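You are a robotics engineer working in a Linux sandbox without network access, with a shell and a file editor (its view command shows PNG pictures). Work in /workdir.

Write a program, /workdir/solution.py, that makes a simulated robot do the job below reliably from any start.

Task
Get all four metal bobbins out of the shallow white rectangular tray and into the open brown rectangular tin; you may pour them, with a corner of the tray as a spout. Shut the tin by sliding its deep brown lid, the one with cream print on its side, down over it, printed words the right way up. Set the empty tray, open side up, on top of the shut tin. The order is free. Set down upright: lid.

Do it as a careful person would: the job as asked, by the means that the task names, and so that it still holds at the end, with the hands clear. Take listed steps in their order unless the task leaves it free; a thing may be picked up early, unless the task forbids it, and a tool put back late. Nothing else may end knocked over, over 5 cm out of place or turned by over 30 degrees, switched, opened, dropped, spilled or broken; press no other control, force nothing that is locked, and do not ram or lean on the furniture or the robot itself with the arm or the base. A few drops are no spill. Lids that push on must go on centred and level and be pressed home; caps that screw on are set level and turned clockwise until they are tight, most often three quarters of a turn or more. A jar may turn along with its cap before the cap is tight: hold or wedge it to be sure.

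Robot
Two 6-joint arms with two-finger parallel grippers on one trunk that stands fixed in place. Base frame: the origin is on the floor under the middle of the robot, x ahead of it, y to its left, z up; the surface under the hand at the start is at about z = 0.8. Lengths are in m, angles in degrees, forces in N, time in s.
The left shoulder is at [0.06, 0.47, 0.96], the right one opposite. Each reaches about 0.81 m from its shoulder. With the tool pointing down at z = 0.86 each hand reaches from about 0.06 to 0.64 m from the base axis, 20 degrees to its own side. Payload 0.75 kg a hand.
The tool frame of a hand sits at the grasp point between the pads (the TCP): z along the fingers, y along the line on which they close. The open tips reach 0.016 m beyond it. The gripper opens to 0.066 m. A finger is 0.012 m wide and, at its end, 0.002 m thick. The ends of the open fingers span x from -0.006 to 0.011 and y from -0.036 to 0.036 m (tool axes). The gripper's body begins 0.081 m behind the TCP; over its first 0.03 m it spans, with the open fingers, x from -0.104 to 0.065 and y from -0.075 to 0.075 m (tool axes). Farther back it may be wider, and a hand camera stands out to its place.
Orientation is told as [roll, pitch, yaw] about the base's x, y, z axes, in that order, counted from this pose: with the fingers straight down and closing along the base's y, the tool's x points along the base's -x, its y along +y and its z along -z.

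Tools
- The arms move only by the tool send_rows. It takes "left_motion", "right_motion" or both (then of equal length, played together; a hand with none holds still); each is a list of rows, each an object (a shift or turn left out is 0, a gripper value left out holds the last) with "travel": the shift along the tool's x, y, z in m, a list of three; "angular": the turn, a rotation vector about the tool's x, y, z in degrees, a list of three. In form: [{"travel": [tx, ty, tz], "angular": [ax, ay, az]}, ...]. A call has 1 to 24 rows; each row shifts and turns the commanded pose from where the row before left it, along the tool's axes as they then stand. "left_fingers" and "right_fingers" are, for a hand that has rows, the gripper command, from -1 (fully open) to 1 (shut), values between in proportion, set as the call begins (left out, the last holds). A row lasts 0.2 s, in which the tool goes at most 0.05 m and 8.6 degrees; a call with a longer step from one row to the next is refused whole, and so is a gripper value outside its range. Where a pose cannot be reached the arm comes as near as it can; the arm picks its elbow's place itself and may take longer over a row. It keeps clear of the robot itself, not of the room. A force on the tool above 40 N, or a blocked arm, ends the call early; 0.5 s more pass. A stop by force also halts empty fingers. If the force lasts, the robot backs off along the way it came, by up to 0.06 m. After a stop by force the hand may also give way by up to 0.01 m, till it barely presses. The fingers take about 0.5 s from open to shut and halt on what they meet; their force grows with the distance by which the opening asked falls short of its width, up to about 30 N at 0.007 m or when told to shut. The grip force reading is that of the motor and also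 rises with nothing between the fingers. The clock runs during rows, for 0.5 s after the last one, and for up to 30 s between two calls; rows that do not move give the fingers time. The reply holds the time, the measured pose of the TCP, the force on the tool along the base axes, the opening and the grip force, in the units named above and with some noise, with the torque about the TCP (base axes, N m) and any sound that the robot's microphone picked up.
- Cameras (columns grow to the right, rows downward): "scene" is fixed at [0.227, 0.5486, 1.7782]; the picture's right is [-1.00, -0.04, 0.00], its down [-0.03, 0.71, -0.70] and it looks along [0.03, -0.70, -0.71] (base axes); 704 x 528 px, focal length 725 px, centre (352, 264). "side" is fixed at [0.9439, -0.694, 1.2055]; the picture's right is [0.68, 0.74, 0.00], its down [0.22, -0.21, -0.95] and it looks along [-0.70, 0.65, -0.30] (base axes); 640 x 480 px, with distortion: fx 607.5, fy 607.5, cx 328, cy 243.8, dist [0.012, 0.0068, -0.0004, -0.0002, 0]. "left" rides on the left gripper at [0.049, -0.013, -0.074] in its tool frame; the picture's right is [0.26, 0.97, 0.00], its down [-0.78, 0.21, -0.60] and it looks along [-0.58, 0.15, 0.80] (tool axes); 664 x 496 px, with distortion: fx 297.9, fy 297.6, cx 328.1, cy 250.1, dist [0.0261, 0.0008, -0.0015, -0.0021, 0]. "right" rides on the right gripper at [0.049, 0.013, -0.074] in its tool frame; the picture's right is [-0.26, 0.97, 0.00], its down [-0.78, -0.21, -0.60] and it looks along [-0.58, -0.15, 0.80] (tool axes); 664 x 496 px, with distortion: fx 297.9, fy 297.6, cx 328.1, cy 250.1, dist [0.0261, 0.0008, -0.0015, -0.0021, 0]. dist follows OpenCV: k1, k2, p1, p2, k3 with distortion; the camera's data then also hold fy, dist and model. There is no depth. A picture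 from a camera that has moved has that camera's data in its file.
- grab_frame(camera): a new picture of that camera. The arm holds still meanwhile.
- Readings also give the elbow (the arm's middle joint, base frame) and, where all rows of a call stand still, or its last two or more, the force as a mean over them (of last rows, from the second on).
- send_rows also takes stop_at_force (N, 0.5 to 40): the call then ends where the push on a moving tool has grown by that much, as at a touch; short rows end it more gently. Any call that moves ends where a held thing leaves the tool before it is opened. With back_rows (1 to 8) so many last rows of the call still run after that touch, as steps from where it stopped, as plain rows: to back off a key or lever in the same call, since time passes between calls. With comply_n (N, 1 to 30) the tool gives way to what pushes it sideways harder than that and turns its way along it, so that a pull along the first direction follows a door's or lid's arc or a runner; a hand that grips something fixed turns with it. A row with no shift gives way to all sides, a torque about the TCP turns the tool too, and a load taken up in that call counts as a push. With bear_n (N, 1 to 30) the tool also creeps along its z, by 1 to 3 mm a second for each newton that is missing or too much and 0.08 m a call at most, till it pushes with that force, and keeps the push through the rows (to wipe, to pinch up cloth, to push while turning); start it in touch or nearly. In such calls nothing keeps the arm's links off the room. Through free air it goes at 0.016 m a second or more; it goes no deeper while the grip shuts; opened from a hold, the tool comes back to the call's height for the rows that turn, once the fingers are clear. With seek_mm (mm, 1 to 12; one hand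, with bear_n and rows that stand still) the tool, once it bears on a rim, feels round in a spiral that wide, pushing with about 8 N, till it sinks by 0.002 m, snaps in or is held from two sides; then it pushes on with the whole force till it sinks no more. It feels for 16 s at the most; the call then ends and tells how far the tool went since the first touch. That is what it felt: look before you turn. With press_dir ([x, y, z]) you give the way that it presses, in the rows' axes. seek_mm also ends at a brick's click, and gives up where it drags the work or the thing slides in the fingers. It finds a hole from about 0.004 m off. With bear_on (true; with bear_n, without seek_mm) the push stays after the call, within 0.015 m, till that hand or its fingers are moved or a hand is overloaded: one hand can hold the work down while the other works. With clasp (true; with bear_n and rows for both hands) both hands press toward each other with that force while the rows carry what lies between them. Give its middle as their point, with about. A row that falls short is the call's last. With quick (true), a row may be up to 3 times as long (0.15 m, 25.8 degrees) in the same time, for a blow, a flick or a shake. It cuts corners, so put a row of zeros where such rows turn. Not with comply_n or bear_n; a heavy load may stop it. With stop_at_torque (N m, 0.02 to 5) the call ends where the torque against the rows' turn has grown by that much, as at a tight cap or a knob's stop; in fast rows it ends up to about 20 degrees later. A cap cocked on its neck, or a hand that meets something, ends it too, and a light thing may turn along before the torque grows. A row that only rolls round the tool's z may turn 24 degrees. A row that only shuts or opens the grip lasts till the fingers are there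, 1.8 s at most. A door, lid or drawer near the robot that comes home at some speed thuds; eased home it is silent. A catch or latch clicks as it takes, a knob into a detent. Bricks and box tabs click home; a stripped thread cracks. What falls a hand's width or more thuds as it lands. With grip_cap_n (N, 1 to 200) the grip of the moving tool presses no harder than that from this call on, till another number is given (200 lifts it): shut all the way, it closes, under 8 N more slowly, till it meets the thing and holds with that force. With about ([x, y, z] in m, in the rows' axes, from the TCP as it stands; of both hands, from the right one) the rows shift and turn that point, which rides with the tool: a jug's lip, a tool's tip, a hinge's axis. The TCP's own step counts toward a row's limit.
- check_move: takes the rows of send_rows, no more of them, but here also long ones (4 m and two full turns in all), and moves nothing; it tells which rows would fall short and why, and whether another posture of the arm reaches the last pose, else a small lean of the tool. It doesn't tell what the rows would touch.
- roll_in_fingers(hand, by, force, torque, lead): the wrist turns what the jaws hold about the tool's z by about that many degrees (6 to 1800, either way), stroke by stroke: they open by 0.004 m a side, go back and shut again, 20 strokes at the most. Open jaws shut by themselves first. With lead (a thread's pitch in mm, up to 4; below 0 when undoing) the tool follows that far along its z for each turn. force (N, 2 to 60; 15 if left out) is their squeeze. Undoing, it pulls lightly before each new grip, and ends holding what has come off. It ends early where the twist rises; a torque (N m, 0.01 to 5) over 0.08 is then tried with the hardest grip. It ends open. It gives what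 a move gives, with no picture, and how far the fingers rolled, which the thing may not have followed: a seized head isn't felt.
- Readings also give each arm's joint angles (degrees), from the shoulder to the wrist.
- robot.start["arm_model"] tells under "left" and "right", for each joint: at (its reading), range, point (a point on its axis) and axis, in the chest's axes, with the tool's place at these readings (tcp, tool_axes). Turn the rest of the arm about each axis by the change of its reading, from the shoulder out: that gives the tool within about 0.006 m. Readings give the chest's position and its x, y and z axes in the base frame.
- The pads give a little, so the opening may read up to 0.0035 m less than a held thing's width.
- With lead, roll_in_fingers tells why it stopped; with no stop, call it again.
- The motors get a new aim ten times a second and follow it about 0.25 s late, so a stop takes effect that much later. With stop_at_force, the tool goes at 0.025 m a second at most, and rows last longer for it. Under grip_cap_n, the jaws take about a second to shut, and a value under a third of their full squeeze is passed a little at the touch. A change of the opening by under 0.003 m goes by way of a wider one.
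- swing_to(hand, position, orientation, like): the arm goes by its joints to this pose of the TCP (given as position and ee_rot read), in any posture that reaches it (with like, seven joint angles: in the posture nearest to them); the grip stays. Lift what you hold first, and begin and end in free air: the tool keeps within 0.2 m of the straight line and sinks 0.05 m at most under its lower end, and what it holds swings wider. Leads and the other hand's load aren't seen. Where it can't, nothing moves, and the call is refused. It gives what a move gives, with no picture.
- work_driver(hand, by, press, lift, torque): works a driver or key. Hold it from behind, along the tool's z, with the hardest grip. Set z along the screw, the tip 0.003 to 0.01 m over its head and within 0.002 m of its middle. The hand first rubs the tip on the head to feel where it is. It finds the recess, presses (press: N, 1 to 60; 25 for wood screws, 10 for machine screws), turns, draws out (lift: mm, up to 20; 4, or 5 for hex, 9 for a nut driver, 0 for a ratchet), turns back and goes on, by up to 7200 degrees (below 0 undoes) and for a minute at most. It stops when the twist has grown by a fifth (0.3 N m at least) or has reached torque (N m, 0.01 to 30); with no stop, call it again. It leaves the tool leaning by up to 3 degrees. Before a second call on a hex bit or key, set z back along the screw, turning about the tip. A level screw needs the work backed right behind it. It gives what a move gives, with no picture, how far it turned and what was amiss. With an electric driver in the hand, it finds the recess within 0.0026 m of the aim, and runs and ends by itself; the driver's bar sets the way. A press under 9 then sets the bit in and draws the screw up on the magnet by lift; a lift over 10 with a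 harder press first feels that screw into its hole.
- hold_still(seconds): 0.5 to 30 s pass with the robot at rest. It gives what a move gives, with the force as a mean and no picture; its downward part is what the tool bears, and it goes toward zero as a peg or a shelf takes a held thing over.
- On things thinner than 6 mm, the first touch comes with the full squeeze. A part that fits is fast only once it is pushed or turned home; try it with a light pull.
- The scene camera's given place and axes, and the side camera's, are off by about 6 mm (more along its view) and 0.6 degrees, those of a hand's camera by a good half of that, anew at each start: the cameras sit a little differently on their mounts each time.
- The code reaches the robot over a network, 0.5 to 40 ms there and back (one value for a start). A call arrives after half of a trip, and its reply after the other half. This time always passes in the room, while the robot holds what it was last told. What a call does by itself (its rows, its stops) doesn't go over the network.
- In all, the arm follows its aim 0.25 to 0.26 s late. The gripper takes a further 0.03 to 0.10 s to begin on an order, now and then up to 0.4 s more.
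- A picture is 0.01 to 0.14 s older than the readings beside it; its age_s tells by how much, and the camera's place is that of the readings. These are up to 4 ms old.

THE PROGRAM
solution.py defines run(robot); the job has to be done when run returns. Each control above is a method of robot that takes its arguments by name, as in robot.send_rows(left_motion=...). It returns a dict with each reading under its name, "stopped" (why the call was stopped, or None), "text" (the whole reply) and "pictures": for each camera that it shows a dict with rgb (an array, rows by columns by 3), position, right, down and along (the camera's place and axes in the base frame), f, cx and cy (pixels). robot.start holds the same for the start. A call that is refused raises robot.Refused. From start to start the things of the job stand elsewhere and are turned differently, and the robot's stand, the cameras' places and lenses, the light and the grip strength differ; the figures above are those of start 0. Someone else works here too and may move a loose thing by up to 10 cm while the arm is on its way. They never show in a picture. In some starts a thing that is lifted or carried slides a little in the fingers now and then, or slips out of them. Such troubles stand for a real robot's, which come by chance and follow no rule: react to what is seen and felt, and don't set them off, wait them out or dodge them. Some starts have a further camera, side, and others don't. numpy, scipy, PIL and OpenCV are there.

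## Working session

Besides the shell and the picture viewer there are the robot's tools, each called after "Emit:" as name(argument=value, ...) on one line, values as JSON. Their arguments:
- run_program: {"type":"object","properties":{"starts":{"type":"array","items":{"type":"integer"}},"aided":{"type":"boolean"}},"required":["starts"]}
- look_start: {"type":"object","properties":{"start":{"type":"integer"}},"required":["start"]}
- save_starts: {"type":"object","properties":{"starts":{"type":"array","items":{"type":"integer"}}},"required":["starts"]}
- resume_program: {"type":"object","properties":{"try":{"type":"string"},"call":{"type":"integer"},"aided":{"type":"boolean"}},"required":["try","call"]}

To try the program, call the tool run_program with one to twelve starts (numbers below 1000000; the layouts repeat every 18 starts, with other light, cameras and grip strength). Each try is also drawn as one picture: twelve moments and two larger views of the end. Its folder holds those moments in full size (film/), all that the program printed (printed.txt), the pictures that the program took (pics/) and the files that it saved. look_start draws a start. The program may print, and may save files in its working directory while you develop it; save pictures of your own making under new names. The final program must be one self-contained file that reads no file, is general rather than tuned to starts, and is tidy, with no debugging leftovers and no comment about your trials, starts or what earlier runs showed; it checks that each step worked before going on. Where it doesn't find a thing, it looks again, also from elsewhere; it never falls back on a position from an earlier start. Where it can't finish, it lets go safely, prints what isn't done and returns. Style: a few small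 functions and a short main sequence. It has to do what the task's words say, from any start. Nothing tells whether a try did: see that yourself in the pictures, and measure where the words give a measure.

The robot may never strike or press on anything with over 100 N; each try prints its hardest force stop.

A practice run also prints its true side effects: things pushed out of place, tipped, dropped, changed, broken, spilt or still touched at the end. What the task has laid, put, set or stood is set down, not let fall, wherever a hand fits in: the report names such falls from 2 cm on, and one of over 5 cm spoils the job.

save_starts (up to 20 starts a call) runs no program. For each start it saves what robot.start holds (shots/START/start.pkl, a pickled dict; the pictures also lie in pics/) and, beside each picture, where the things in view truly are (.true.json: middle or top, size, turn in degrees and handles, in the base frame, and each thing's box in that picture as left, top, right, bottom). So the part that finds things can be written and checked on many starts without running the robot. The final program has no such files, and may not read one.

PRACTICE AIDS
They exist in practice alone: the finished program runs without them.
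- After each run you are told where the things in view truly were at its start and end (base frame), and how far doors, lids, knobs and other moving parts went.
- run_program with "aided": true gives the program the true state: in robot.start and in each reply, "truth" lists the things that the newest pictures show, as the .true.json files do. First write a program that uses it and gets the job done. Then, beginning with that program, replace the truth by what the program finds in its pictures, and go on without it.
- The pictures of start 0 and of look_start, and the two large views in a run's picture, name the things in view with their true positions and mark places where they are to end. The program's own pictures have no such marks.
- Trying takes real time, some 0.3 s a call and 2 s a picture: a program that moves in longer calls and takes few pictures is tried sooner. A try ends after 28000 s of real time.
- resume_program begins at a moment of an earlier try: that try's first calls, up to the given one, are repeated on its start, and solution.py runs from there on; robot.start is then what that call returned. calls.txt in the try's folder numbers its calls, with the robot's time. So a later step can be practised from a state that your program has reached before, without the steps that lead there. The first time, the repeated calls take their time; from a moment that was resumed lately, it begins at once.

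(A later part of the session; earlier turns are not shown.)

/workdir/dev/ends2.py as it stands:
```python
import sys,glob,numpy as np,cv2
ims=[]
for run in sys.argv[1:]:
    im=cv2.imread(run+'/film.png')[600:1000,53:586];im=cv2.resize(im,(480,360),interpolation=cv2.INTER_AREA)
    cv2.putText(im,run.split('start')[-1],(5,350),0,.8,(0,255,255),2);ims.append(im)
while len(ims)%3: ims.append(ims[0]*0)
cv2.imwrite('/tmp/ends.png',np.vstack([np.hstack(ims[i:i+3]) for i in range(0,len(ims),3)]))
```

```bash
cd /workdir; cat dev/flip.py dev/sab9.py dev/exp4.py dev/res_head.py dev/z_log.py; cat dev/build.sh; for d in runs/047_*; do echo == $d; grep -v '^TIP' $d/printed.txt | head -30; done
```

```text
def _tray():
    t = _ST['spy'].truth.get(_N['tray']); return t and (t['centre'], t['yaw'], t['tilt'])
_K = dict(d=None)
_creep2 = Arm.creep
def _c2(s, goal):
    _creep2(s, goal)
    if _K['d'] is not None: _K['d'].append(f"{180 - _tray()[2]}/{(s.pose()[2,3]-goal[2,3])*1000:.0f}/{s.push:.0f}/{_ST['spy'].last[s.hand + '_finger_force']:.0f}")
Arm.creep = _c2
_tip_over = tip_over
def tip_over(arm, path):
    _K['d'] = []
    try: _tip_over(arm, path)
    finally: print('TIP', arm.hand, *_K['d'][-16:]); _K['d'] = None
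_right_tray = right_tray
def right_tray(cell):
    try: _right_tray(cell)
    finally: print('TRAY', _ST['spy'].n, _tray())
_shows_rim = View.shows_rim
def _sr(s, M, box):
    r = _shows_rim(s, M, box); print('rim', r, _tray()); return r
View.shows_rim = _sr

_K.update(n=0, rng=None)
_placings = placings
def _loose_placings(cell, arm, held, frame, paths):
    for path in paths:
        tools = [frame @ step @ inv(held) for step in path]
        if tools[-1][2, 2] < -.25 and apply(tools[-1], BODY)[:, 2].min() > TABLE + .012:
            yield SimpleNamespace(cost=twisting(arm, tools[1]) + twisting(arm, tools[-1]) + crowding(cell.clearance(apply(tools[-1], BODY))), arm=arm,
                                  path=path, poses=[shifted(tools[0], UP * .02), tools[-1]] + tools[::4])
_bring = bring
def bring(cell, box, base, paths):
    global placings
    if box is TRAY and _K['n'] == 0:
        _K['n'] = 1; _K['rng'] = np.random.default_rng(int(abs(cell.world.place(LID)[0]) * 1e6))
        placings = _loose_placings; _K['staging'] = True
        try: fetch(cell, TRAY, pose((0, 0, .003), (0, 113, 0)) @ pose((-.055, 0, -.012)))
        finally: placings = _placings; _K['staging'] = False
        raise Trouble(f'SAB staged {_tray()}')
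    _bring(cell, box, base, paths)
_skim = Cell.skim
def _skim2(s, arm, goal):
    if _K.get('staging') or _K['n'] > 3: return _skim(s, arm, goal)
    _K['n'] += 1
    _skim(s, arm, goal)
    away = unit((arm.source[:3, 3] - s.world.pose(LID)[:3, 3]) * [1, 1, 0])
    d = _K['rng'].uniform(.025, .085)
    arm.travel(shifted(goal, away * d))
    arm.send([arm.aim], .02, .03); s.robot.hold_still(seconds=1.5); s.unload(arm); s.mishaps = 0
    s.photo('scene')
    raise Trouble(f'SAB dropped {d:.3f} {_tray()}')
Cell.skim = _skim2

def _exp(robot):
    cell = _resumed(robot)
    def step(cell):
        cell.mishaps = cell.mishaps or 1
        stack_tray(cell)
    persist(cell, step, TRAY); finish(cell)
_run = _exp

# ---- resumed from 041_start3012
_saved = _pickle.load(open('/workdir/shots/3012/start.pkl', 'rb'))
def _tray():
    t = _ST['spy'].truth.get(_N['tray']); return t and (t['centre'], t['yaw'], t['tilt'])
def _resumed(robot):
    start = dict(_saved); start.update({k: v for k, v in robot.start.items() if k != 'pictures'})
    robot.start = start
    cell = Cell(robot)
    cell.look_over()
    t = _ST['spy'].truth

    cell.world.put(LID, np.r_[t[_N['lid']]['centre'][:2], t[_N['lid']]['yaw']], SEAT)
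    cell.world.forget('tray', np.r_[t[_N['tray']]['centre'][:2], t[_N['tray']]['yaw']])
    return cell


# ---- development only
import pickle as _pickle, time as _time, traceback as _tb
np.set_printoptions(precision=2, suppress=True, linewidth=200)
_LOG = []; _ST = {}
_OUT = []; _print = print
def print(*a):
    line = ' '.join(map(str, a)); _OUT.append(line)
    if not line.startswith(('  ', 'right [', 'left [')): _print(line[:1500])
_N = {'tin': 'accessory tin', 'lid': 'accessory tin lid', 'tray': 'bobbin tray'}
class _Spy:
    def __init__(s, robot): s._r = robot; s.start = robot.start; s.Refused = robot.Refused; s.n = 0; s.last = robot.start; s.truth = {}; s.things = None
    def __getattr__(s, name):
        f = getattr(s._r, name)
        def g(**kw):
            s.n += 1; r = f(**kw)
            if 'time' in r: s.last = r
            for t in r.get('truth') or []:
                if 'size' in t: s.truth[t['name']] = t
            s.things = r.get('truth')
            if r.get('stopped') or 'out of reach' in r['text'] or 'sound' in r['text']: print('   !! stopped', s.n, r.get('stopped'), '::', r['text'].replace('\n', ' | '))
            return r
        return g
def _rel(arm):
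    T = _ST['spy'].truth
    if not T or not arm.load or arm.load is BOBBIN: return ''
    a, b = T.get(_N[arm.load.name]), T.get(_N['tin' if arm.load is LID else 'lid'])
    if not a or not b: return ''
    d = apply(pose(turn=(0, 0, -b['yaw'])), np.array(a['centre']) - b['centre']) * 1000
    est = (apply(arm.pose() @ arm.held, arm.load.size * UP / 2) - a['centre']) * 1000
    return f"rel {d.round(1)} dyaw {wrap(a['yaw'] - b['yaw'], 180)} tilt {a['tilt']} {b['tilt']} base {b['centre']} est-true {est.round(1)}"
_creep = Arm.creep
def _spy_creep(s, goal):
    _creep(s, goal)
    T = s.pose(); tip = s.held[:3, 3] if s.load else PINCH
    print(f"      g{_ST['spy'].n} z {goal[2, 3]:.3f} err", ((apply(T, tip) - apply(goal, tip)) * 1000).round(1), twist(T @ inv(goal))[3:].round(1), 'F', _ST['spy'].last[s.hand + '_ft_force'][2], 'w', s.width, _rel(s))
Arm.creep = _spy_creep
_grip = Arm.grip
def _spy_grip(s, opening):
    n = _ST['spy'].n; _grip(s, opening)
    if _ST['spy'].n > n and opening != OPEN: print(f"   grip {_ST['spy'].n} {s.hand} {opening} -> {s.width} force {_ST['spy'].last[s.hand + '_finger_force']}")
Arm.grip = _spy_grip
_spot = World.spot
def _spy_spot(s, view, box, *a, **k):
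    old = s.place(box); ok = _spot(s, view, box, *a, **k)
    if ok or k.get('radius', 1):
        t = _ST['spy'].truth.get(_N[box.name])
        e = '' if not t else f"true err {((s.place(box)[:2] - t['centre'][:2]) * 1000).round(1)} {wrap(s.place(box)[2] - t['yaw'], 180):.1f}"
        f = s.measure_box(view, box) if box in s.levels else None
        print(f"   spot {_ST['spy'].n} {view.camera} {box.name} {ok} share {f.share if f else 0:.2f} at {s.place(box)[0]:.3f} {s.place(box)[1]:.3f} {s.place(box)[2]:.1f} moved {np.hypot(*(s.place(box) - old)[:2]) * 1000:.1f}", e)
    return ok
World.spot = _spy_spot
_bobbins = View.bobbins
def _spy_bobbins(s, eye, middle, radius, *a):
    feet = _bobbins(s, eye, middle, radius, *a); _LOG[-1].setdefault('bobbins', []).append((eye, middle, radius, feet))
    true = [np.array(t['centre']) for t in _ST['spy'].things or [] if t['name'].endswith(' bobbin')]
    print(f"   bobbins {_ST['spy'].n}", *[(f[:2] * 1000).round() if not true else min(((f - t)[:2] * 1000 for t in true), key=np.linalg.norm).round(1) for f in feet])
    return feet
View.bobbins = _spy_bobbins
_follow = Cell.follow_load
def _spy_follow(s, view, M):
    old = view.arm.held; _follow(s, view, M)
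    print(f"   load {_ST['spy'].n} {view.arm.load.name} change", twist(inv(old) @ view.arm.held) * [1e3, 1e3, 1e3, 1, 1, 1], _rel(view.arm))
Cell.follow_load = _spy_follow
_view = View.__init__
def _spy_view(s, camera, picture, arm=None):
    _view(s, camera, picture, arm); w = _ST['cell'].world
    _LOG.append(dict(n=_ST['spy'].n, camera=camera, picture={k: v for k, v in picture.items() if k != 'rgb'}, jpg=cv2.imencode('.png', picture['rgb'])[1], q=arm and arm.q, width=arm and arm.width,
                     load=arm and arm.load and (arm.load.name, arm.held), x=w.x.copy(), P=w.P.copy(), levels={b.name: l for b, l in w.levels.items()}, things=_ST['spy'].things))
View.__init__ = _spy_view
_cell = Cell.__init__
def _spy_cell(s, robot): _ST['cell'] = s; _cell(s, robot)
Cell.__init__ = _spy_cell
_run = run
def run(robot):
    _ST['spy'] = _Spy(robot); t = _time.time()
    try: _run(_ST['spy'])
    except Exception: print(_tb.format_exc())
    _pickle.dump(({k: v for k, v in robot.start.items() if k != 'pictures'}, _LOG), open('log.pkl', 'wb'))
    w = _ST['cell'].world
    for h in ('right', 'left'): print(h, w.x[w.slots[h + ' joints']], w.x[w.slots[h]] * [1e3, 1e3, 1e3, 1, 1, 1])
    open('debug.txt', 'w').write('\n'.join(_OUT) + '\n')
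    print('real', round(_time.time() - t), 'cpu', round(_time.process_time()), 'calls', _ST['spy'].n)
#!/bin/sh
cd /workdir; if [ "$1" = final ]; then cat src/[a-y]_*.py > solution.py; else cat src/[a-y]_*.py dev/z_log.py > solution.py; fi; python3 -m py_compile solution.py && wc -l solution.py
== runs/047_start162
the left arm does not reach
the left arm does not reach
the left arm does not reach
the left arm does not reach
the left arm does not reach
the left arm does not reach
the left arm does not reach
the left arm does not reach
the left arm does not reach
the left arm does not reach
the left arm does not reach
the left arm does not reach
not done: stack the tray
real 620 cpu 15 calls 220
== runs/047_start163
the left arm does not reach
SAB dropped 0.053 ([0.333, 0.253, 0.806], -133.0, 0)
rim True ([0.333, 0.253, 0.806], -133.0, 0)
TRAY 254 ([0.333, 0.253, 0.806], -133.0, 0)
SAB dropped 0.075 ([0.29, 0.111, 0.806], -135.0, 180)
rim False ([0.29, 0.111, 0.806], -135.0, 180)
TRAY 309 ([0.337, 0.16, 0.806], 176.0, 180)
the tray has turned over
rim False ([0.337, 0.16, 0.806], 176.0, 180)
TRAY 348 ([0.34, 0.176, 0.806], 176.0, 180)
the tray has turned over
rim False ([0.34, 0.176, 0.806], 176.0, 180)
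TRAY 387 ([0.344, 0.19, 0.806], 176.0, 180)
the tray has turned over
rim False ([0.344, 0.19, 0.806], 176.0, 180)
TRAY 425 ([0.347, 0.227, 0.806], 177.0, 0)
the tray has turned over
rim True ([0.347, 0.227, 0.806], 177.0, 0)
TRAY 429 ([0.347, 0.227, 0.806], 177.0, 0)
SAB dropped 0.069 ([0.303, 0.091, 0.806], -114.0, 180)
rim False ([0.303, 0.091, 0.806], -114.0, 180)
TRAY 480 ([0.313, 0.138, 0.806], -90.0, 180)
the tray has turned over
rim False ([0.313, 0.138, 0.806], -90.0, 180)
TRAY 509 ([0.319, 0.18, 0.806], -73.0, 180)
the tray has turned over
rim False ([0.319, 0.18, 0.806], -73.0, 180)
TRAY 537 ([0.329, 0.228, 0.806], -52.0, 180)
the tray has turned over
rim False ([0.329, 0.228, 0.806], -52.0, 180)
== runs/047_start165
the left arm does not reach
SAB dropped 0.058 ([0.301, 0.207, 0.806], -138.0, 0)
rim True ([0.301, 0.207, 0.806], -138.0, 0)
TRAY 263 ([0.301, 0.207, 0.806], -138.0, 0)
SAB dropped 0.046 ([0.361, 0.184, 0.806], -141.0, 180)
rim False ([0.361, 0.184, 0.806], -141.0, 180)
TRAY 319 ([0.343, 0.246, 0.806], -173.0, 180)
the tray has turned over
rim False ([0.343, 0.246, 0.806], -173.0, 180)
TRAY 355 ([0.337, 0.285, 0.806], -175.0, 0)
stopped in row 3 (left hand): the force on the tool passed its limit at 40 N (the readings are from after the stop); the commanded pose is now the measured one
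rim True ([0.337, 0.285, 0.806], -175.0, 0)
TRAY 361 ([0.337, 0.285, 0.806], -175.0, 0)
SAB dropped 0.051 ([0.365, 0.138, 0.806], -116.0, 180)
rim False ([0.365, 0.138, 0.806], -116.0, 180)
TRAY 413 ([0.36, 0.147, 0.806], -111.0, 180)
the tray has turned over
rim False ([0.36, 0.147, 0.806], -111.0, 180)
TRAY 448 ([0.354, 0.162, 0.806], -101.0, 180)
the tray has turned over
rim False ([0.354, 0.162, 0.806], -101.0, 180)
TRAY 477 ([0.334, 0.174, 0.806], -86.0, 180)
the tray has turned over
rim False ([0.334, 0.174, 0.806], -86.0, 180)
TRAY 509 ([0.38, 0.182, 0.806], -65.0, 180)
the tray has turned over
rim False ([0.38, 0.182, 0.806], -65.0, 180)
TRAY 537 ([0.387, 0.224, 0.806], -48.0, 180)
the tray has turned over
rim False ([0.387, 0.224, 0.806], -48.0, 180)
== runs/047_start167
the left hand met something
rim True ([0.377, 0.203, 0.806], -90.0, 0)
TRAY 205 ([0.377, 0.203, 0.806], -90.0, 0)
SAB dropped 0.065 ([0.361, 0.147, 0.806], 168.0, 180)
rim False ([0.361, 0.147, 0.806], 168.0, 180)
TRAY 270 ([0.368, 0.163, 0.806], 168.0, 180)
the tray has turned over
rim False ([0.368, 0.163, 0.806], 168.0, 180)
TRAY 312 ([0.379, 0.205, 0.806], 171.0, 0)
the tray has turned over
rim True ([0.379, 0.205, 0.806], 171.0, 0)
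TRAY 314 ([0.379, 0.205, 0.806], 171.0, 0)
SAB dropped 0.053 ([0.376, 0.119, 0.806], 131.0, 180)
rim False ([0.376, 0.119, 0.806], 131.0, 180)
TRAY 366 ([0.343, 0.149, 0.806], 145.0, 180)
the tray has turned over
rim False ([0.343, 0.149, 0.806], 145.0, 180)
TRAY 403 ([0.352, 0.159, 0.806], 145.0, 180)
the tray has turned over
rim False ([0.352, 0.159, 0.806], 145.0, 180)
TRAY 444 ([0.358, 0.168, 0.806], 145.0, 180)
the tray has turned over
rim False ([0.358, 0.168, 0.806], 145.0, 180)
TRAY 483 ([0.365, 0.176, 0.806], 145.0, 180)
the tray has turned over
rim False ([0.365, 0.176, 0.806], 145.0, 180)
TRAY 524 ([0.372, 0.187, 0.806], 146.0, 180)
the tray has turned over
rim False ([0.372, 0.187, 0.806], 146.0, 180)
TRAY 566 ([0.378, 0.196, 0.806], 146.0, 180)
== runs/047_start172
the left arm does not reach
SAB dropped 0.055 ([0.451, 0.001, 0.806], -89.0, 0)
rim True ([0.451, 0.001, 0.806], -89.0, 0)
TRAY 223 ([0.451, 0.001, 0.806], -89.0, 0)
SAB dropped 0.067 ([0.406, -0.091, 0.806], -35.0, 0)
rim True ([0.406, -0.091, 0.806], -35.0, 0)
TRAY 253 ([0.406, -0.091, 0.806], -35.0, 0)
SAB dropped 0.064 ([0.402, -0.023, 0.806], -13.0, 180)
rim False ([0.402, -0.023, 0.806], -13.0, 180)
TRAY 303 ([0.338, 0.043, 0.806], -24.0, 180)
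the tray has turned over
rim False ([0.338, 0.043, 0.806], -24.0, 180)
TRAY 344 ([0.345, 0.054, 0.806], -25.0, 180)
the tray has turned over
rim False ([0.345, 0.054, 0.806], -25.0, 180)
TRAY 384 ([0.351, 0.072, 0.806], -27.0, 180)
the tray has turned over
rim False ([0.351, 0.072, 0.806], -27.0, 180)
TRAY 425 ([0.373, 0.113, 0.806], -26.0, 0)
the tray has turned over
rim True ([0.373, 0.113, 0.806], -26.0, 0)
TRAY 429 ([0.373, 0.113, 0.806], -26.0, 0)
real 1306 cpu 22 calls 462
== runs/047_start173
the left arm does not reach
SAB dropped 0.027 ([0.406, -0.34, 0.806], 107.0, 0)
rim True ([0.406, -0.34, 0.806], 107.0, 0)
TRAY 258 ([0.406, -0.34, 0.806], 107.0, 0)
SAB dropped 0.042 ([0.395, -0.336, 0.806], 59.0, 180)
rim False ([0.395, -0.336, 0.806], 59.0, 180)
TRAY 310 ([0.399, -0.398, 0.806], 37.0, 180)
the tray has turned over
rim False ([0.399, -0.398, 0.806], 37.0, 180)
TRAY 337 ([0.356, -0.401, 0.806], 29.0, 180)
the tray has turned over
rim False ([0.356, -0.401, 0.806], 29.0, 180)
TRAY 374 ([0.372, -0.435, 0.806], 28.0, 0)
the tray has turned over
rim True ([0.372, -0.435, 0.806], 28.0, 0)
TRAY 378 ([0.372, -0.435, 0.806], 28.0, 0)
SAB dropped 0.027 ([0.294, -0.279, 0.885], 61.0, 0)
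rim True ([0.294, -0.279, 0.885], 61.0, 0)
TRAY 409 ([0.294, -0.279, 0.885], 61.0, 0)
real 1108 cpu 27 calls 430
== runs/047_start175
stopped in row 3 (right hand): the force on the tool passed its limit at 53 N (the readings are from after the stop); the commanded pose is now the measured one
the lid has been moved
the left arm does not reach
SAB dropped 0.026 ([0.317, -0.165, 0.806], 137.0, 0)
rim True ([0.317, -0.165, 0.806], 137.0, 0)
TRAY 262 ([0.317, -0.165, 0.806], 137.0, 0)
stopped in row 10 (right hand): the held thing left the tool; the commanded pose is now the measured one
rim True ([0.478, -0.194, 0.885], 85.0, 0)
TRAY 291 ([0.478, -0.194, 0.885], 85.0, 0)
SAB dropped 0.072 ([0.605, -0.23, 0.806], 85.0, 180)
rim False ([0.605, -0.23, 0.806], 85.0, 180)
TRAY 306 ([0.605, -0.23, 0.806], 85.0, 180)
no arm reaches the tray
the right hand met something
rim False ([0.611, -0.23, 0.806], 85.0, 180)
TRAY 321 ([0.611, -0.23, 0.806], 85.0, 180)
no arm reaches the tray
the right hand met something
rim False ([0.618, -0.228, 0.806], 85.0, 180)
TRAY 336 ([0.618, -0.228, 0.806], 85.0, 180)
no arm reaches the tray
the right hand met something
rim False ([0.625, -0.226, 0.806], 85.0, 180)
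TRAY 351 ([0.625, -0.226, 0.806], 85.0, 180)
no arm reaches the tray
the right hand met something
rim False ([0.631, -0.224, 0.806], 85.0, 180)
TRAY 366 ([0.631, -0.224, 0.806], 85.0, 180)
no arm reaches the tray
the right hand met something
== runs/047_start178
the left arm does not reach
SAB dropped 0.080 ([0.391, -0.141, 0.806], -56.0, 0)
rim True ([0.391, -0.141, 0.806], -56.0, 0)
TRAY 263 ([0.391, -0.141, 0.806], -56.0, 0)
SAB dropped 0.035 ([0.346, -0.099, 0.837], -179.0, 90)
TRAY 353 ([0.346, -0.099, 0.837], -179.0, 90)
the tray is not to be found
TRAY 419 ([0.346, -0.099, 0.837], -179.0, 90)
the tray is not to be found
TRAY 485 ([0.346, -0.099, 0.837], -179.0, 90)
the tray is not to be found
TRAY 551 ([0.346, -0.099, 0.837], -179.0, 90)
the tray is not to be found
TRAY 617 ([0.346, -0.099, 0.837], -179.0, 90)
the tray is not to be found
TRAY 683 ([0.346, -0.099, 0.837], -179.0, 90)
the tray is not to be found
TRAY 749 ([0.346, -0.099, 0.837], -179.0, 90)
the tray is not to be found
TRAY 815 ([0.346, -0.099, 0.837], -179.0, 90)
the tray is not to be found
TRAY 881 ([0.346, -0.099, 0.837], -179.0, 90)
the tray is not to be found
TRAY 947 ([0.346, -0.099, 0.837], -179.0, 90)
the tray is not to be found
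TRAY 1011 ([0.346, -0.099, 0.837], -179.0, 90)
the tray is not to be found
not done: stack the tray
real 2909 cpu 112 calls 1012
```

```bash
cd /workdir; grep -h '^TIP' runs/047_*/printed.txt | cut -c1-420; python3 dev/ends2.py runs/041_*; ls runs/047_start162
```

```text
TIP left 0/3/16/0 0/1/14/1 7/2/3/9 14/2/4/9 23/4/4/8 30/3/2/8 38/4/2/8 46/5/1/5 0/4/5/0 0/-0/5/0 0/1/6/0 0/1/7/0 0/-3/-12/0 0/0/-11/0 0/3/-9/0 0/1/6/0
TIP left 0/4/16/0 0/1/17/0 4/1/2/8 11/2/2/8 19/3/4/5 26/2/2/5 35/4/4/6 43/4/2/4 0/3/5/0 0/1/5/0 0/1/6/0 0/0/6/0 0/-4/-10/0 0/1/-11/0 0/1/5/0 0/-0/6/0
TIP left 0/4/18/0 0/1/20/0 5/2/3/7 11/2/2/7 20/4/3/6 26/3/0/6 35/4/1/6 43/4/9/4 50/3/9/3 58/4/12/7 64/4/14/7 70/3/12/6 80/5/3/5 91/6/10/3 98/7/15/6 174/-5/6/0
TIP left 0/4/20/0 0/1/15/1 6/2/-6/2 0/2/0/0 0/1/1/0 0/0/2/0 0/-1/2/0 0/1/3/0 0/-0/2/0 0/1/4/0 0/0/4/0 0/0/4/0 0/0/4/0 0/-0/4/0 0/0/5/0 0/-0/4/0
TIP left 0/4/17/0 0/1/14/0 5/2/-5/4 0/4/1/0 0/0/2/0 0/-0/2/0 0/-0/2/0 0/1/2/0 0/0/3/0 0/1/4/0 0/1/4/0 0/-0/5/0 0/1/4/0 0/-1/4/0 0/-0/5/0 0/0/4/0
TIP left 0/4/20/0 0/1/14/0 5/2/-7/4 0/3/1/0 0/1/1/0 0/0/2/0 0/0/2/0 0/-0/1/0 0/1/4/0 0/0/3/0 0/-0/3/0 0/1/4/0 0/2/4/0 0/0/4/0 0/0/5/0 0/-0/5/0
TIP left 0/4/16/0 0/1/19/0 6/2/-6/5 0/3/1/0 0/1/2/0 0/-0/2/0 0/1/2/0 0/0/2/0 0/0/3/0 0/-0/3/0 0/2/3/0 0/1/4/0 0/1/4/0 0/-1/4/0 0/0/5/0 0/-1/4/0
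TIP left 0/6/25/0 0/1/19/0 6/2/-4/5 0/3/1/0 0/0/2/0 0/0/1/0 0/1/2/0 0/-1/2/0 0/-0/3/0 0/0/3/0 0/1/4/0 0/1/5/0 0/-0/5/0 0/-0/5/0 0/0/4/0 0/0/5/0
TIP left 0/5/22/0 0/1/17/0 4/1/23/13 11/2/17/11 19/2/17/16 26/2/16/16 34/3/20/13 43/3/21/13 50/1/20/13 58/3/20/13 64/3/20/13 70/1/18/13 78/4/19/8 90/5/19/7 101/6/21/8 178/-12/6/0
TIP left 0/3/16/1 0/5/28/1 0/1/20/0 7/2/2/5 13/2/3/4 21/3/1/4 28/2/3/4 36/4/-0/5 44/5/6/5 50/3/10/4 59/4/17/7 65/4/18/6 71/3/21/7 81/5/-1/4 89/6/11/4 98/7/19/7
TIP left 0/5/15/1 0/1/13/1 0/4/-10/0 0/5/-4/0 0/8/1/0 0/2/1/0 0/2/2/0 0/1/2/0 0/1/2/0 0/1/3/0 0/1/4/0 0/3/4/0 0/4/4/0 0/2/4/0 0/4/4/0 0/6/5/0
TIP left 0/5/20/0 0/1/12/0 0/4/-8/0 0/3/-5/0 0/9/1/0 0/0/2/0 0/1/2/0 0/2/2/0 0/1/3/0 0/3/3/0 0/1/4/0 0/2/5/0 0/3/4/0 0/3/4/0 0/4/4/0 0/4/5/0
TIP left 0/5/22/0 0/1/12/0 0/6/-8/0 0/5/-5/0 0/7/1/0 0/0/2/0 0/2/2/0 0/2/3/0 0/1/2/0 0/4/3/0 0/2/4/0 0/2/4/0 0/3/5/0 0/2/4/0 0/2/5/0 0/5/5/0
TIP left 0/5/20/0 0/1/14/0 7/2/2/5 14/2/2/4 22/3/3/7 29/3/0/4 38/4/-1/5 0/5/5/0 0/-0/5/0 0/1/5/0 0/0/5/0 0/-1/5/0 0/-1/-8/0 0/1/-10/0 0/2/3/0 0/0/5/0
TIP left 0/5/19/0 0/1/11/0 8/3/0/4 14/3/2/4 22/4/1/5 29/3/-0/4 37/4/1/4 45/5/7/0 50/2/8/0 58/3/9/4 64/2/12/3 70/1/10/3 79/4/0/3 90/4/6/2 97/5/13/4 180/-4/5/0
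TIP left 0/3/17/0 0/1/13/0 8/3/0/4 15/3/1/5 19/3/4/4 25/2/1/3 0/4/4/0 0/0/4/0 0/-2/2/0 0/1/4/0 0/-1/5/0 0/1/5/0 0/0/4/0 0/0/3/0 0/0/4/0 0/0/5/0
TIP left 0/3/15/1 0/1/12/0 7/3/-1/4 13/3/1/3 20/3/3/4 27/2/4/3 0/3/4/0 0/-2/2/0 0/-1/2/0 0/0/4/0 0/1/4/0 0/-1/4/0 0/1/4/0 0/0/4/0 0/1/5/0 0/-0/4/0
TIP left 0/3/16/0 0/1/15/0 8/3/-1/3 15/3/-0/4 22/4/2/2 0/3/3/0 0/1/2/0 0/-0/2/0 0/0/3/0 0/0/4/0 0/0/5/0 0/-0/4/0 0/1/4/0 0/0/3/0 0/1/3/0 0/1/4/0
TIP left 0/4/16/0 0/1/10/0 8/3/-1/3 14/3/-0/3 21/4/-2/2 21/1/2/0 0/1/2/0 0/1/2/0 0/-0/2/0 0/0/4/0 0/0/3/0 0/1/4/0 0/2/4/0 0/1/5/0 0/1/5/0 0/0/4/0
TIP left 0/5/21/0 0/1/15/0 8/3/-2/3 14/3/-1/3 19/3/2/3 0/3/3/0 0/-1/2/0 0/0/2/0 0/0/2/0 0/0/3/0 0/0/4/0 0/-0/3/0 0/1/4/0 0/1/4/0 0/1/4/0 0/0/6/0
TIP left 0/5/20/0 0/1/14/0 8/3/-2/4 15/3/-1/4 16/3/2/0 0/3/3/0 0/-2/2/0 0/-0/2/0 0/-0/2/0 0/1/3/0 0/0/3/0 0/-0/5/0 0/-1/1/0 0/3/5/0 0/0/4/0 0/-0/5/0
TIP left 0/3/16/0 0/1/11/0 8/3/-2/4 15/3/-3/4 21/3/2/3 0/2/1/0 0/1/3/0 0/-0/2/0 0/0/3/0 0/-0/3/0 0/1/5/0 0/0/4/0 0/1/5/0 0/1/4/0 0/0/5/0 0/1/5/0
TIP left 0/5/16/0 0/1/12/0 8/3/-1/4 14/2/0/3 22/3/4/6 29/2/3/3 37/3/8/5 46/3/10/5 53/1/12/5 61/2/8/6 67/2/10/6 73/1/9/4 82/3/10/3 92/3/11/4 103/4/15/5 176/-6/6/0
TIP left 0/5/18/1 0/1/14/0 7/2/2/6 14/2/4/6 22/3/3/7 29/2/2/8 38/4/1/5 46/4/3/5 0/4/4/0 0/1/5/0 0/0/5/0 0/-0/6/0 0/-3/-8/0 0/-2/-10/0 0/-1/-10/0 0/2/5/0
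TIP left 0/6/15/0 0/1/8/1 5/1/0/6 12/2/1/5 21/3/3/6 27/2/2/6 36/3/3/6 44/3/2/3 0/1/5/0 0/2/5/0 0/0/5/0 0/1/5/0 0/-0/4/0 0/-1/4/0 0/1/6/0 0/-0/5/0
TIP left 0/4/17/0 0/1/8/0 7/1/4/9 14/2/5/9 23/3/5/8 29/2/4/8 38/3/6/8 46/4/8/5 53/3/9/3 62/4/11/6 68/3/11/6 74/2/11/6 80/3/12/8 92/4/12/7 102/6/15/9 179/-4/6/0
TIP right 0/3/21/0 0/1/25/1 7/3/-5/5 13/3/5/2 21/3/12/7 28/2/15/6 36/3/17/13 44/2/20/13 52/1/20/13 60/1/21/16 67/1/19/14 73/1/16/8 83/3/19/7 92/4/20/8 103/5/21/8 173/-8/6/0
calls.txt
debug.txt
film
film.png
log.pkl
pics
printed.txt
solution.py
```

View /tmp/ends.png

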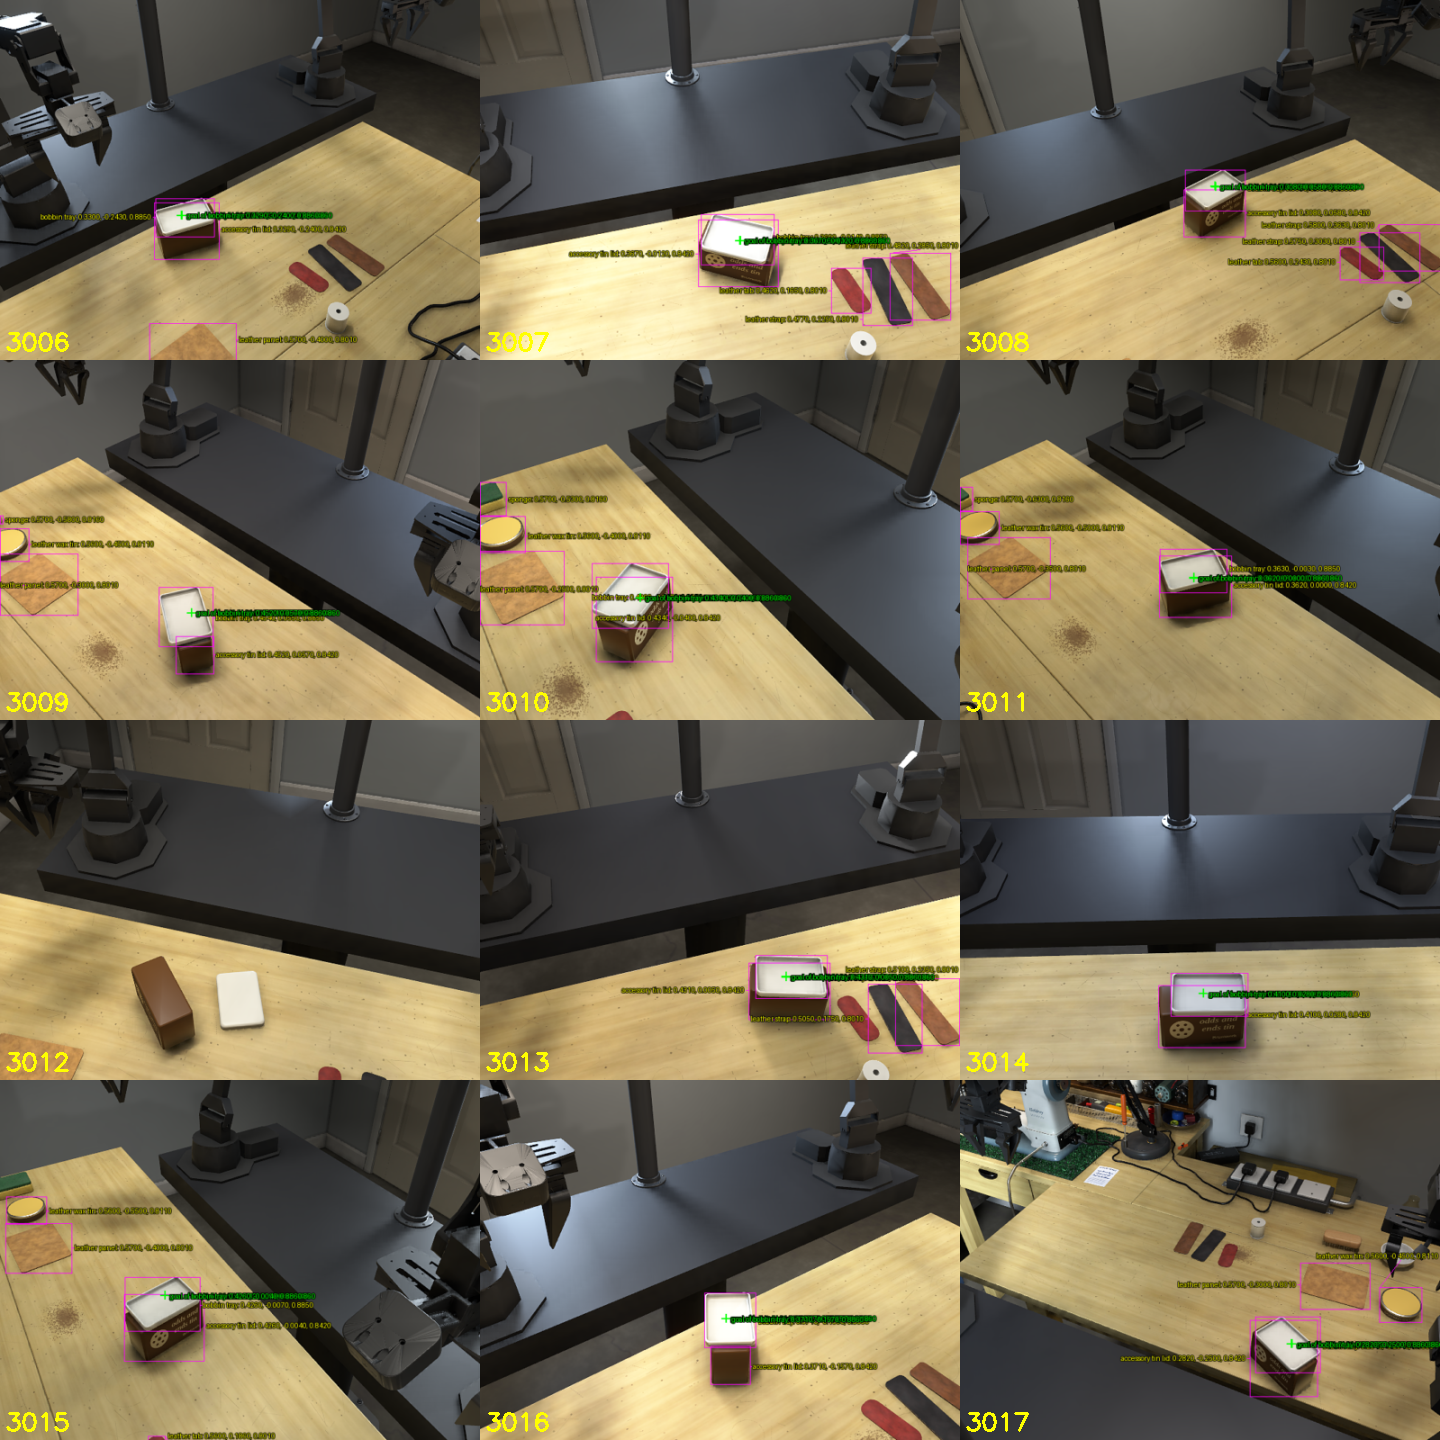

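```bash
cd /workdir; grep -n -E ' g(45[0-9]|46[0-9]|47[0-9]|49[0-9]|50[0-9]) ' runs/047_start163/debug.txt | cut -c1-120; echo; grep -n -E ' g(38[0-9]|39[0-9]) ' runs/047_start167/debug.txt | cut -c1-120; tail -30 runs/047_start162/debug.txt | cut -c1-200
```

```text
382:      g458 z 0.869 err [ 0.6  0.2 -0.7] [-0.1 -0.2  0.1] F 5.6 w 0.0655 
383:      g459 z 0.855 err [ 0.6  0.6 -0.5] [0.2 0.  0.1] F 6.0 w 0.0655 
384:      g460 z 0.843 err [ 0.5 -1.  -0.2] [-0.1  0.   0.1] F 5.2 w 0.0655 
385:      g461 z 0.833 err [ 0.2  0.4 -1.1] [0.  0.1 0. ] F 5.0 w 0.0655 
386:      g462 z 0.830 err [-0.1  0.3  0. ] [0.  0.1 0. ] F 5.6 w 0.0655 
387:      g463 z 0.828 err [-0.6  0.3  0.4] [0.1 0.1 0. ] F 8.0 w 0.0655 
388:      g464 z 0.826 err [-0.4 -0.1  2.4] [0.  0.1 0.1] F 11.4 w 0.0657 
389:      g465 z 0.824 err [ 0.3 -1.4  4.2] [-0.2 -0.3  0.4] F 17.7 w 0.0658 
390:      g466 z 0.828 err [-0.1 -5.2  0.6] [-0.9 -0.8 -0.2] F 1.4 w 0.0656 
391:      g467 z 0.827 err [ 1.  -0.6  1.8] [-0.5 -0.1  0.4] F 2.8 w 0.0655 
392:      g468 z 0.827 err [-0.3 -1.3  1.8] [-0.  -0.1 -0.1] F 0.6 w 0.0656 
393:      g469 z 0.827 err [ 0.1 -1.9  2. ] [-0.5 -0.2  0.2] F 2.1 w 0.0655 
394:      g470 z 0.827 err [ 0.9 -0.5  1.8] [ 0.  -0.2  0.1] F 1.9 w 0.0656 
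395:      g471 z 0.827 err [0.6 0.5 1.7] [-0.1  0.1  0.5] F 1.9 w 0.0656 
396:      g472 z 0.827 err [-0.5 -0.1  2. ] [-0.4 -0.4  0.3] F 5.6 w 0.0655 
397:      g473 z 0.827 err [-0.2 -2.2  2.1] [-0.3 -0.2  0.3] F 5.4 w 0.0656 
398:      g474 z 0.827 err [ 0.2 -1.3  2. ] [-0.5 -0.1  0.5] F 7.8 w 0.0656 
399:      g475 z 0.827 err [-0.5 -3.2  2. ] [-0.3  0.1  0.4] F 9.3 w 0.0656 
400:      g476 z 0.827 err [-0.1  0.5  2.1] [-0.4 -0.5  0. ] F 4.5 w 0.0658 
401:      g477 z 0.835 err [ 2.   3.8 -4.4] [0.4 0.  0.3] F -7.7 w 0.0658 
402:      g478 z 0.847 err [-1.3  0.3 -1.2] [0.1 0.2 0.4] F -10.0 w 0.0658 
403:      g479 z 0.864 err [-1.2 -0.2 -0.2] [-0.   0.1 -0.2] F -9.0 w 0.0658 
412:      g490 z 0.843 err [-1.  -1.5  0.5] [ 0.1  0.  -0. ] F 5.8 w 0.0658 
413:      g491 z 0.833 err [-1.2 -1.2 -0.4] [0.1 0.  0. ] F 6.3 w 0.0658 
414:      g492 z 0.830 err [-1.  -0.4 -0.5] [0.1 0.  0.1] F 6.0 w 0.0658 
415:      g493 z 0.828 err [-0.3 -0.3  0.9] [-0.1  0.1  0. ] F 10.6 w 0.0658 
416:      g494 z 0.826 err [ 0.  -0.4  2.9] [-0.2  0.   0.3] F 17.8 w 0.0659 
417:      g495 z 0.829 err [ 1.  -2.7  0.2] [-0.7 -0.5  0. ] F 1.8 w 0.0658 
418:      g496 z 0.827 err [-0.2 -0.2  1.6] [-0.1 -0.4  0.2] F 2.1 w 0.0658 
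419:      g497 z 0.827 err [0.9 0.1 1.5] [-0.   0.   0.6] F 0.2 w 0.0655 
420:      g498 z 0.827 err [0.3 0.1 1.6] [-0.1  0.   0.5] F 0.5 w 0.0657 
421:      g499 z 0.827 err [ 0.4 -2.2  1.7] [-0.3 -0.1  0.3] F 0.5 w 0.0662 
422:      g500 z 0.827 err [ 0.5 -0.6  1.8] [-0.2 -0.2  0.3] F -0.6 w 0.0663 
423:      g501 z 0.827 err [-0.6 -0.5  1.4] [ 0.  -0.   0.2] F 3.1 w 0.0656 
424:      g502 z 0.827 err [-0.5 -0.4  1.7] [-0.3 -0.4  0.5] F 6.2 w 0.0655 
425:      g503 z 0.827 err [-0.5 -2.2  1.7] [-0.5 -0.1  0.3] F 8.2 w 0.0656 
426:      g504 z 0.827 err [-0.6 -3.2  1.4] [-0.3  0.1  0.3] F 6.6 w 0.0657 
427:      g505 z 0.827 err [-0.9  1.4  1.6] [-0.  -0.3  0.1] F 3.1 w 0.0658 
428:      g506 z 0.835 err [ 0.9  3.6 -4.7] [0.4 0.3 0.2] F -10.4 w 0.0658 
429:      g507 z 0.847 err [ 0.1 -1.7 -0.2] [ 0.1 -0.   0.1] F -10.1 w 0.0658 
430:      g508 z 0.864 err [-1.3 -0.8  0.3] [ 0.  -0.   0.1] F -11.6 w 0.0658 

328:      g380 z 0.822 err [ 0.6 -0.4  1. ] [-0.1 -0.3 -0.1] F 12.8 w 0.0657 
330:      g382 z 0.827 err [0.3 0.6 2.5] [ 0. -0. -0.] F 0.0 w 0.058 
331:      g383 z 0.832 err [1.2 0.2 2.8] [-0.4 -0.1  0.4] F 1.2 w 0.0581 
333:      g385 z 0.837 err [ 0.4 -1.9  2.6] [-0.3 -0.2  0.2] F 4.3 w 0.0551 
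334:      g386 z 0.843 err [-0.  -0.9  1.7] [-0.2 -0.3 -0.1] F 1.2 w 0.0547 
336:      g388 z 0.846 err [-0.2  0.2  3.8] [ 0.2 -0.3 -0.2] F 4.1 w 0.0497 
337:      g389 z 0.850 err [-0.6 -0.   0.5] [-0.4 -0.   0.2] F 4.3 w 0.0497 
338:      g390 z 0.853 err [-2.1  1.4 -1.8] [-0.1  0.4 -0.1] F 2.3 w 0.0497 
340:      g392 z 0.855 err [-1.6  0.1  0.7] [ 0.1 -0.  -0.1] F 4.0 w 0.0465 
341:      g393 z 0.855 err [-0.1 -0.7 -0.7] [-0.1  0.1 -0.1] F 4.9 w 0.0465 
342:      g394 z 0.856 err [ 0.7 -0.   0.7] [0.1 0.2 0. ] F 4.6 w 0.0465 
344:      g396 z 0.857 err [-1.5 -0.1  0.2] [-0.2  0.3  0.1] F 4.5 w 0.0436 
345:      g397 z 0.857 err [0.5 0.3 0.4] [ 0.2  0.2 -0.3] F 3.4 w 0.0436 
346:      g398 z 0.855 err [-1.6 -0.6  0.4] [ 0.   0.2 -0.1] F 4.4 w 0.0436 
347:      g399 z 0.850 err [-0.2  0.1  0.4] [-0.2  0.3  0.1] F 5.3 w 0.0436 
      g202 z 0.813 err [ 1.8 -2.3  5. ] [-0.5 -0.6 -0.3] F 10.9 w 0.0221 
   grip 203 left 0 -> 0.0015 force 33.0
      g204 z 0.824 err [-1.   1.3 -5.9] [ 0.8 -0.2 -0. ] F -3.2 w 0.0015 rel [-131.9    9.2  -36. ] dyaw 15.0 tilt 0 0 base [0.331, -0.24, 0.842] est-true [ 3.4 14.8  6. ]
      g205 z 0.836 err [ -1.5   5.4 -16.3] [ 1.9  0.3 -0.1] F -9.2 w 0.0015 rel [-135.7    8.1  -34. ] dyaw 15.0 tilt 1 0 base [0.331, -0.24, 0.842] est-true [ 3.  14.7  5.6]
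      g207 z 0.832 err [ 0.6  0.9 -0.8] [ 0.4 -0.2 -0.2] F -8.1 w 0.0015 rel [-138.2    9.6  -24. ] dyaw 14.0 tilt 2 0 base [0.331, -0.24, 0.842] est-true [ 2.6 14.9  5.8]
      g208 z 0.844 err [ 2.2  0.9 -0.4] [ 0.7 -0.5 -0.4] F -8.6 w 0.0015 rel [-138.4   10.5  -12. ] dyaw 14.0 tilt 2 0 base [0.331, -0.24, 0.842] est-true [ 3.1 14.8  6.2]
      g209 z 0.861 err [2.  1.3 0.6] [ 0.4 -0.8 -0.2] F -9.0 w 0.0015 rel [-138.4   10.5    6. ] dyaw 14.0 tilt 2 0 base [0.331, -0.24, 0.842] est-true [ 2.9 15.3  6.2]
   load 213 tray change [0. 0. 0. 0. 0. 0.] rel [-223.4  -58.8  100. ] dyaw -45.0 tilt 114 0 base [0.331, -0.24, 0.842] est-true [-3.6  1.1  7.3]
      g214 z 0.886 err [ 2.3  0.4 -2.5] [ 0.5 -0.6  0.2] F 3.3 w 0.0015 rel [-222.4  -58.6   25. ] dyaw -45.0 tilt 114 0 base [0.331, -0.24, 0.842] est-true [-3.4  2.2  8.4]
      g215 z 0.876 err [-0.   0.5  0.5] [-0.  0.  0.] F 3.1 w 0.0015 rel [-221.6  -61.5   19. ] dyaw -46.0 tilt 113 0 base [0.331, -0.24, 0.842] est-true [-2.8  2.3  7.5]
      g216 z 0.869 err [ 0.6 -0.4  0. ] [ 0.4 -0.4 -0.3] F 10.5 w 0.0015 rel [-220.9  -60.2   11. ] dyaw -45.0 tilt 114 0 base [0.331, -0.24, 0.842] est-true [-3.2  2.5  7.9]
      g217 z 0.864 err [ 0.8 -0.9  5.2] [ 0.2 -0.6 -0.2] F 14.5 w 0.0015 rel [-220.9  -60.2   11. ] dyaw -45.0 tilt 114 0 base [0.331, -0.24, 0.842] est-true [-2.9  2.   8.1]
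   grip 218 left 0.01 -> 0.0095 force 0.0
      g219 z 0.859 err [  0.5   1.6 -10. ] [ 0.9  0.2 -0. ] F -6.0 w 0.0095 
the left arm does not reach
      g220 z 0.855 err [ 0.8  1.3 -6.2] [0.8 0.1 0.3] F -9.9 w 0.0095 
the left arm does not reach
the left arm does not reach
the left arm does not reach
the left arm does not reach
the left arm does not reach
the left arm does not reach
the left arm does not reach
the left arm does not reach
the left arm does not reach
the left arm does not reach
the left arm does not reach
not done: stack the tray
right [-0.22  0.34 -0.3   1.91 -0.25  0.04 -0.34  0.01] [-2.66  1.57 -6.98 -0.02  0.09 -0.06]
left [ 0.31 -0.44  0.44 -0.48 -0.53 -1.84 -0.24 -0.33] [-0.33 -2.03 -1.5  -0.05 -0.01 -0.02]
```

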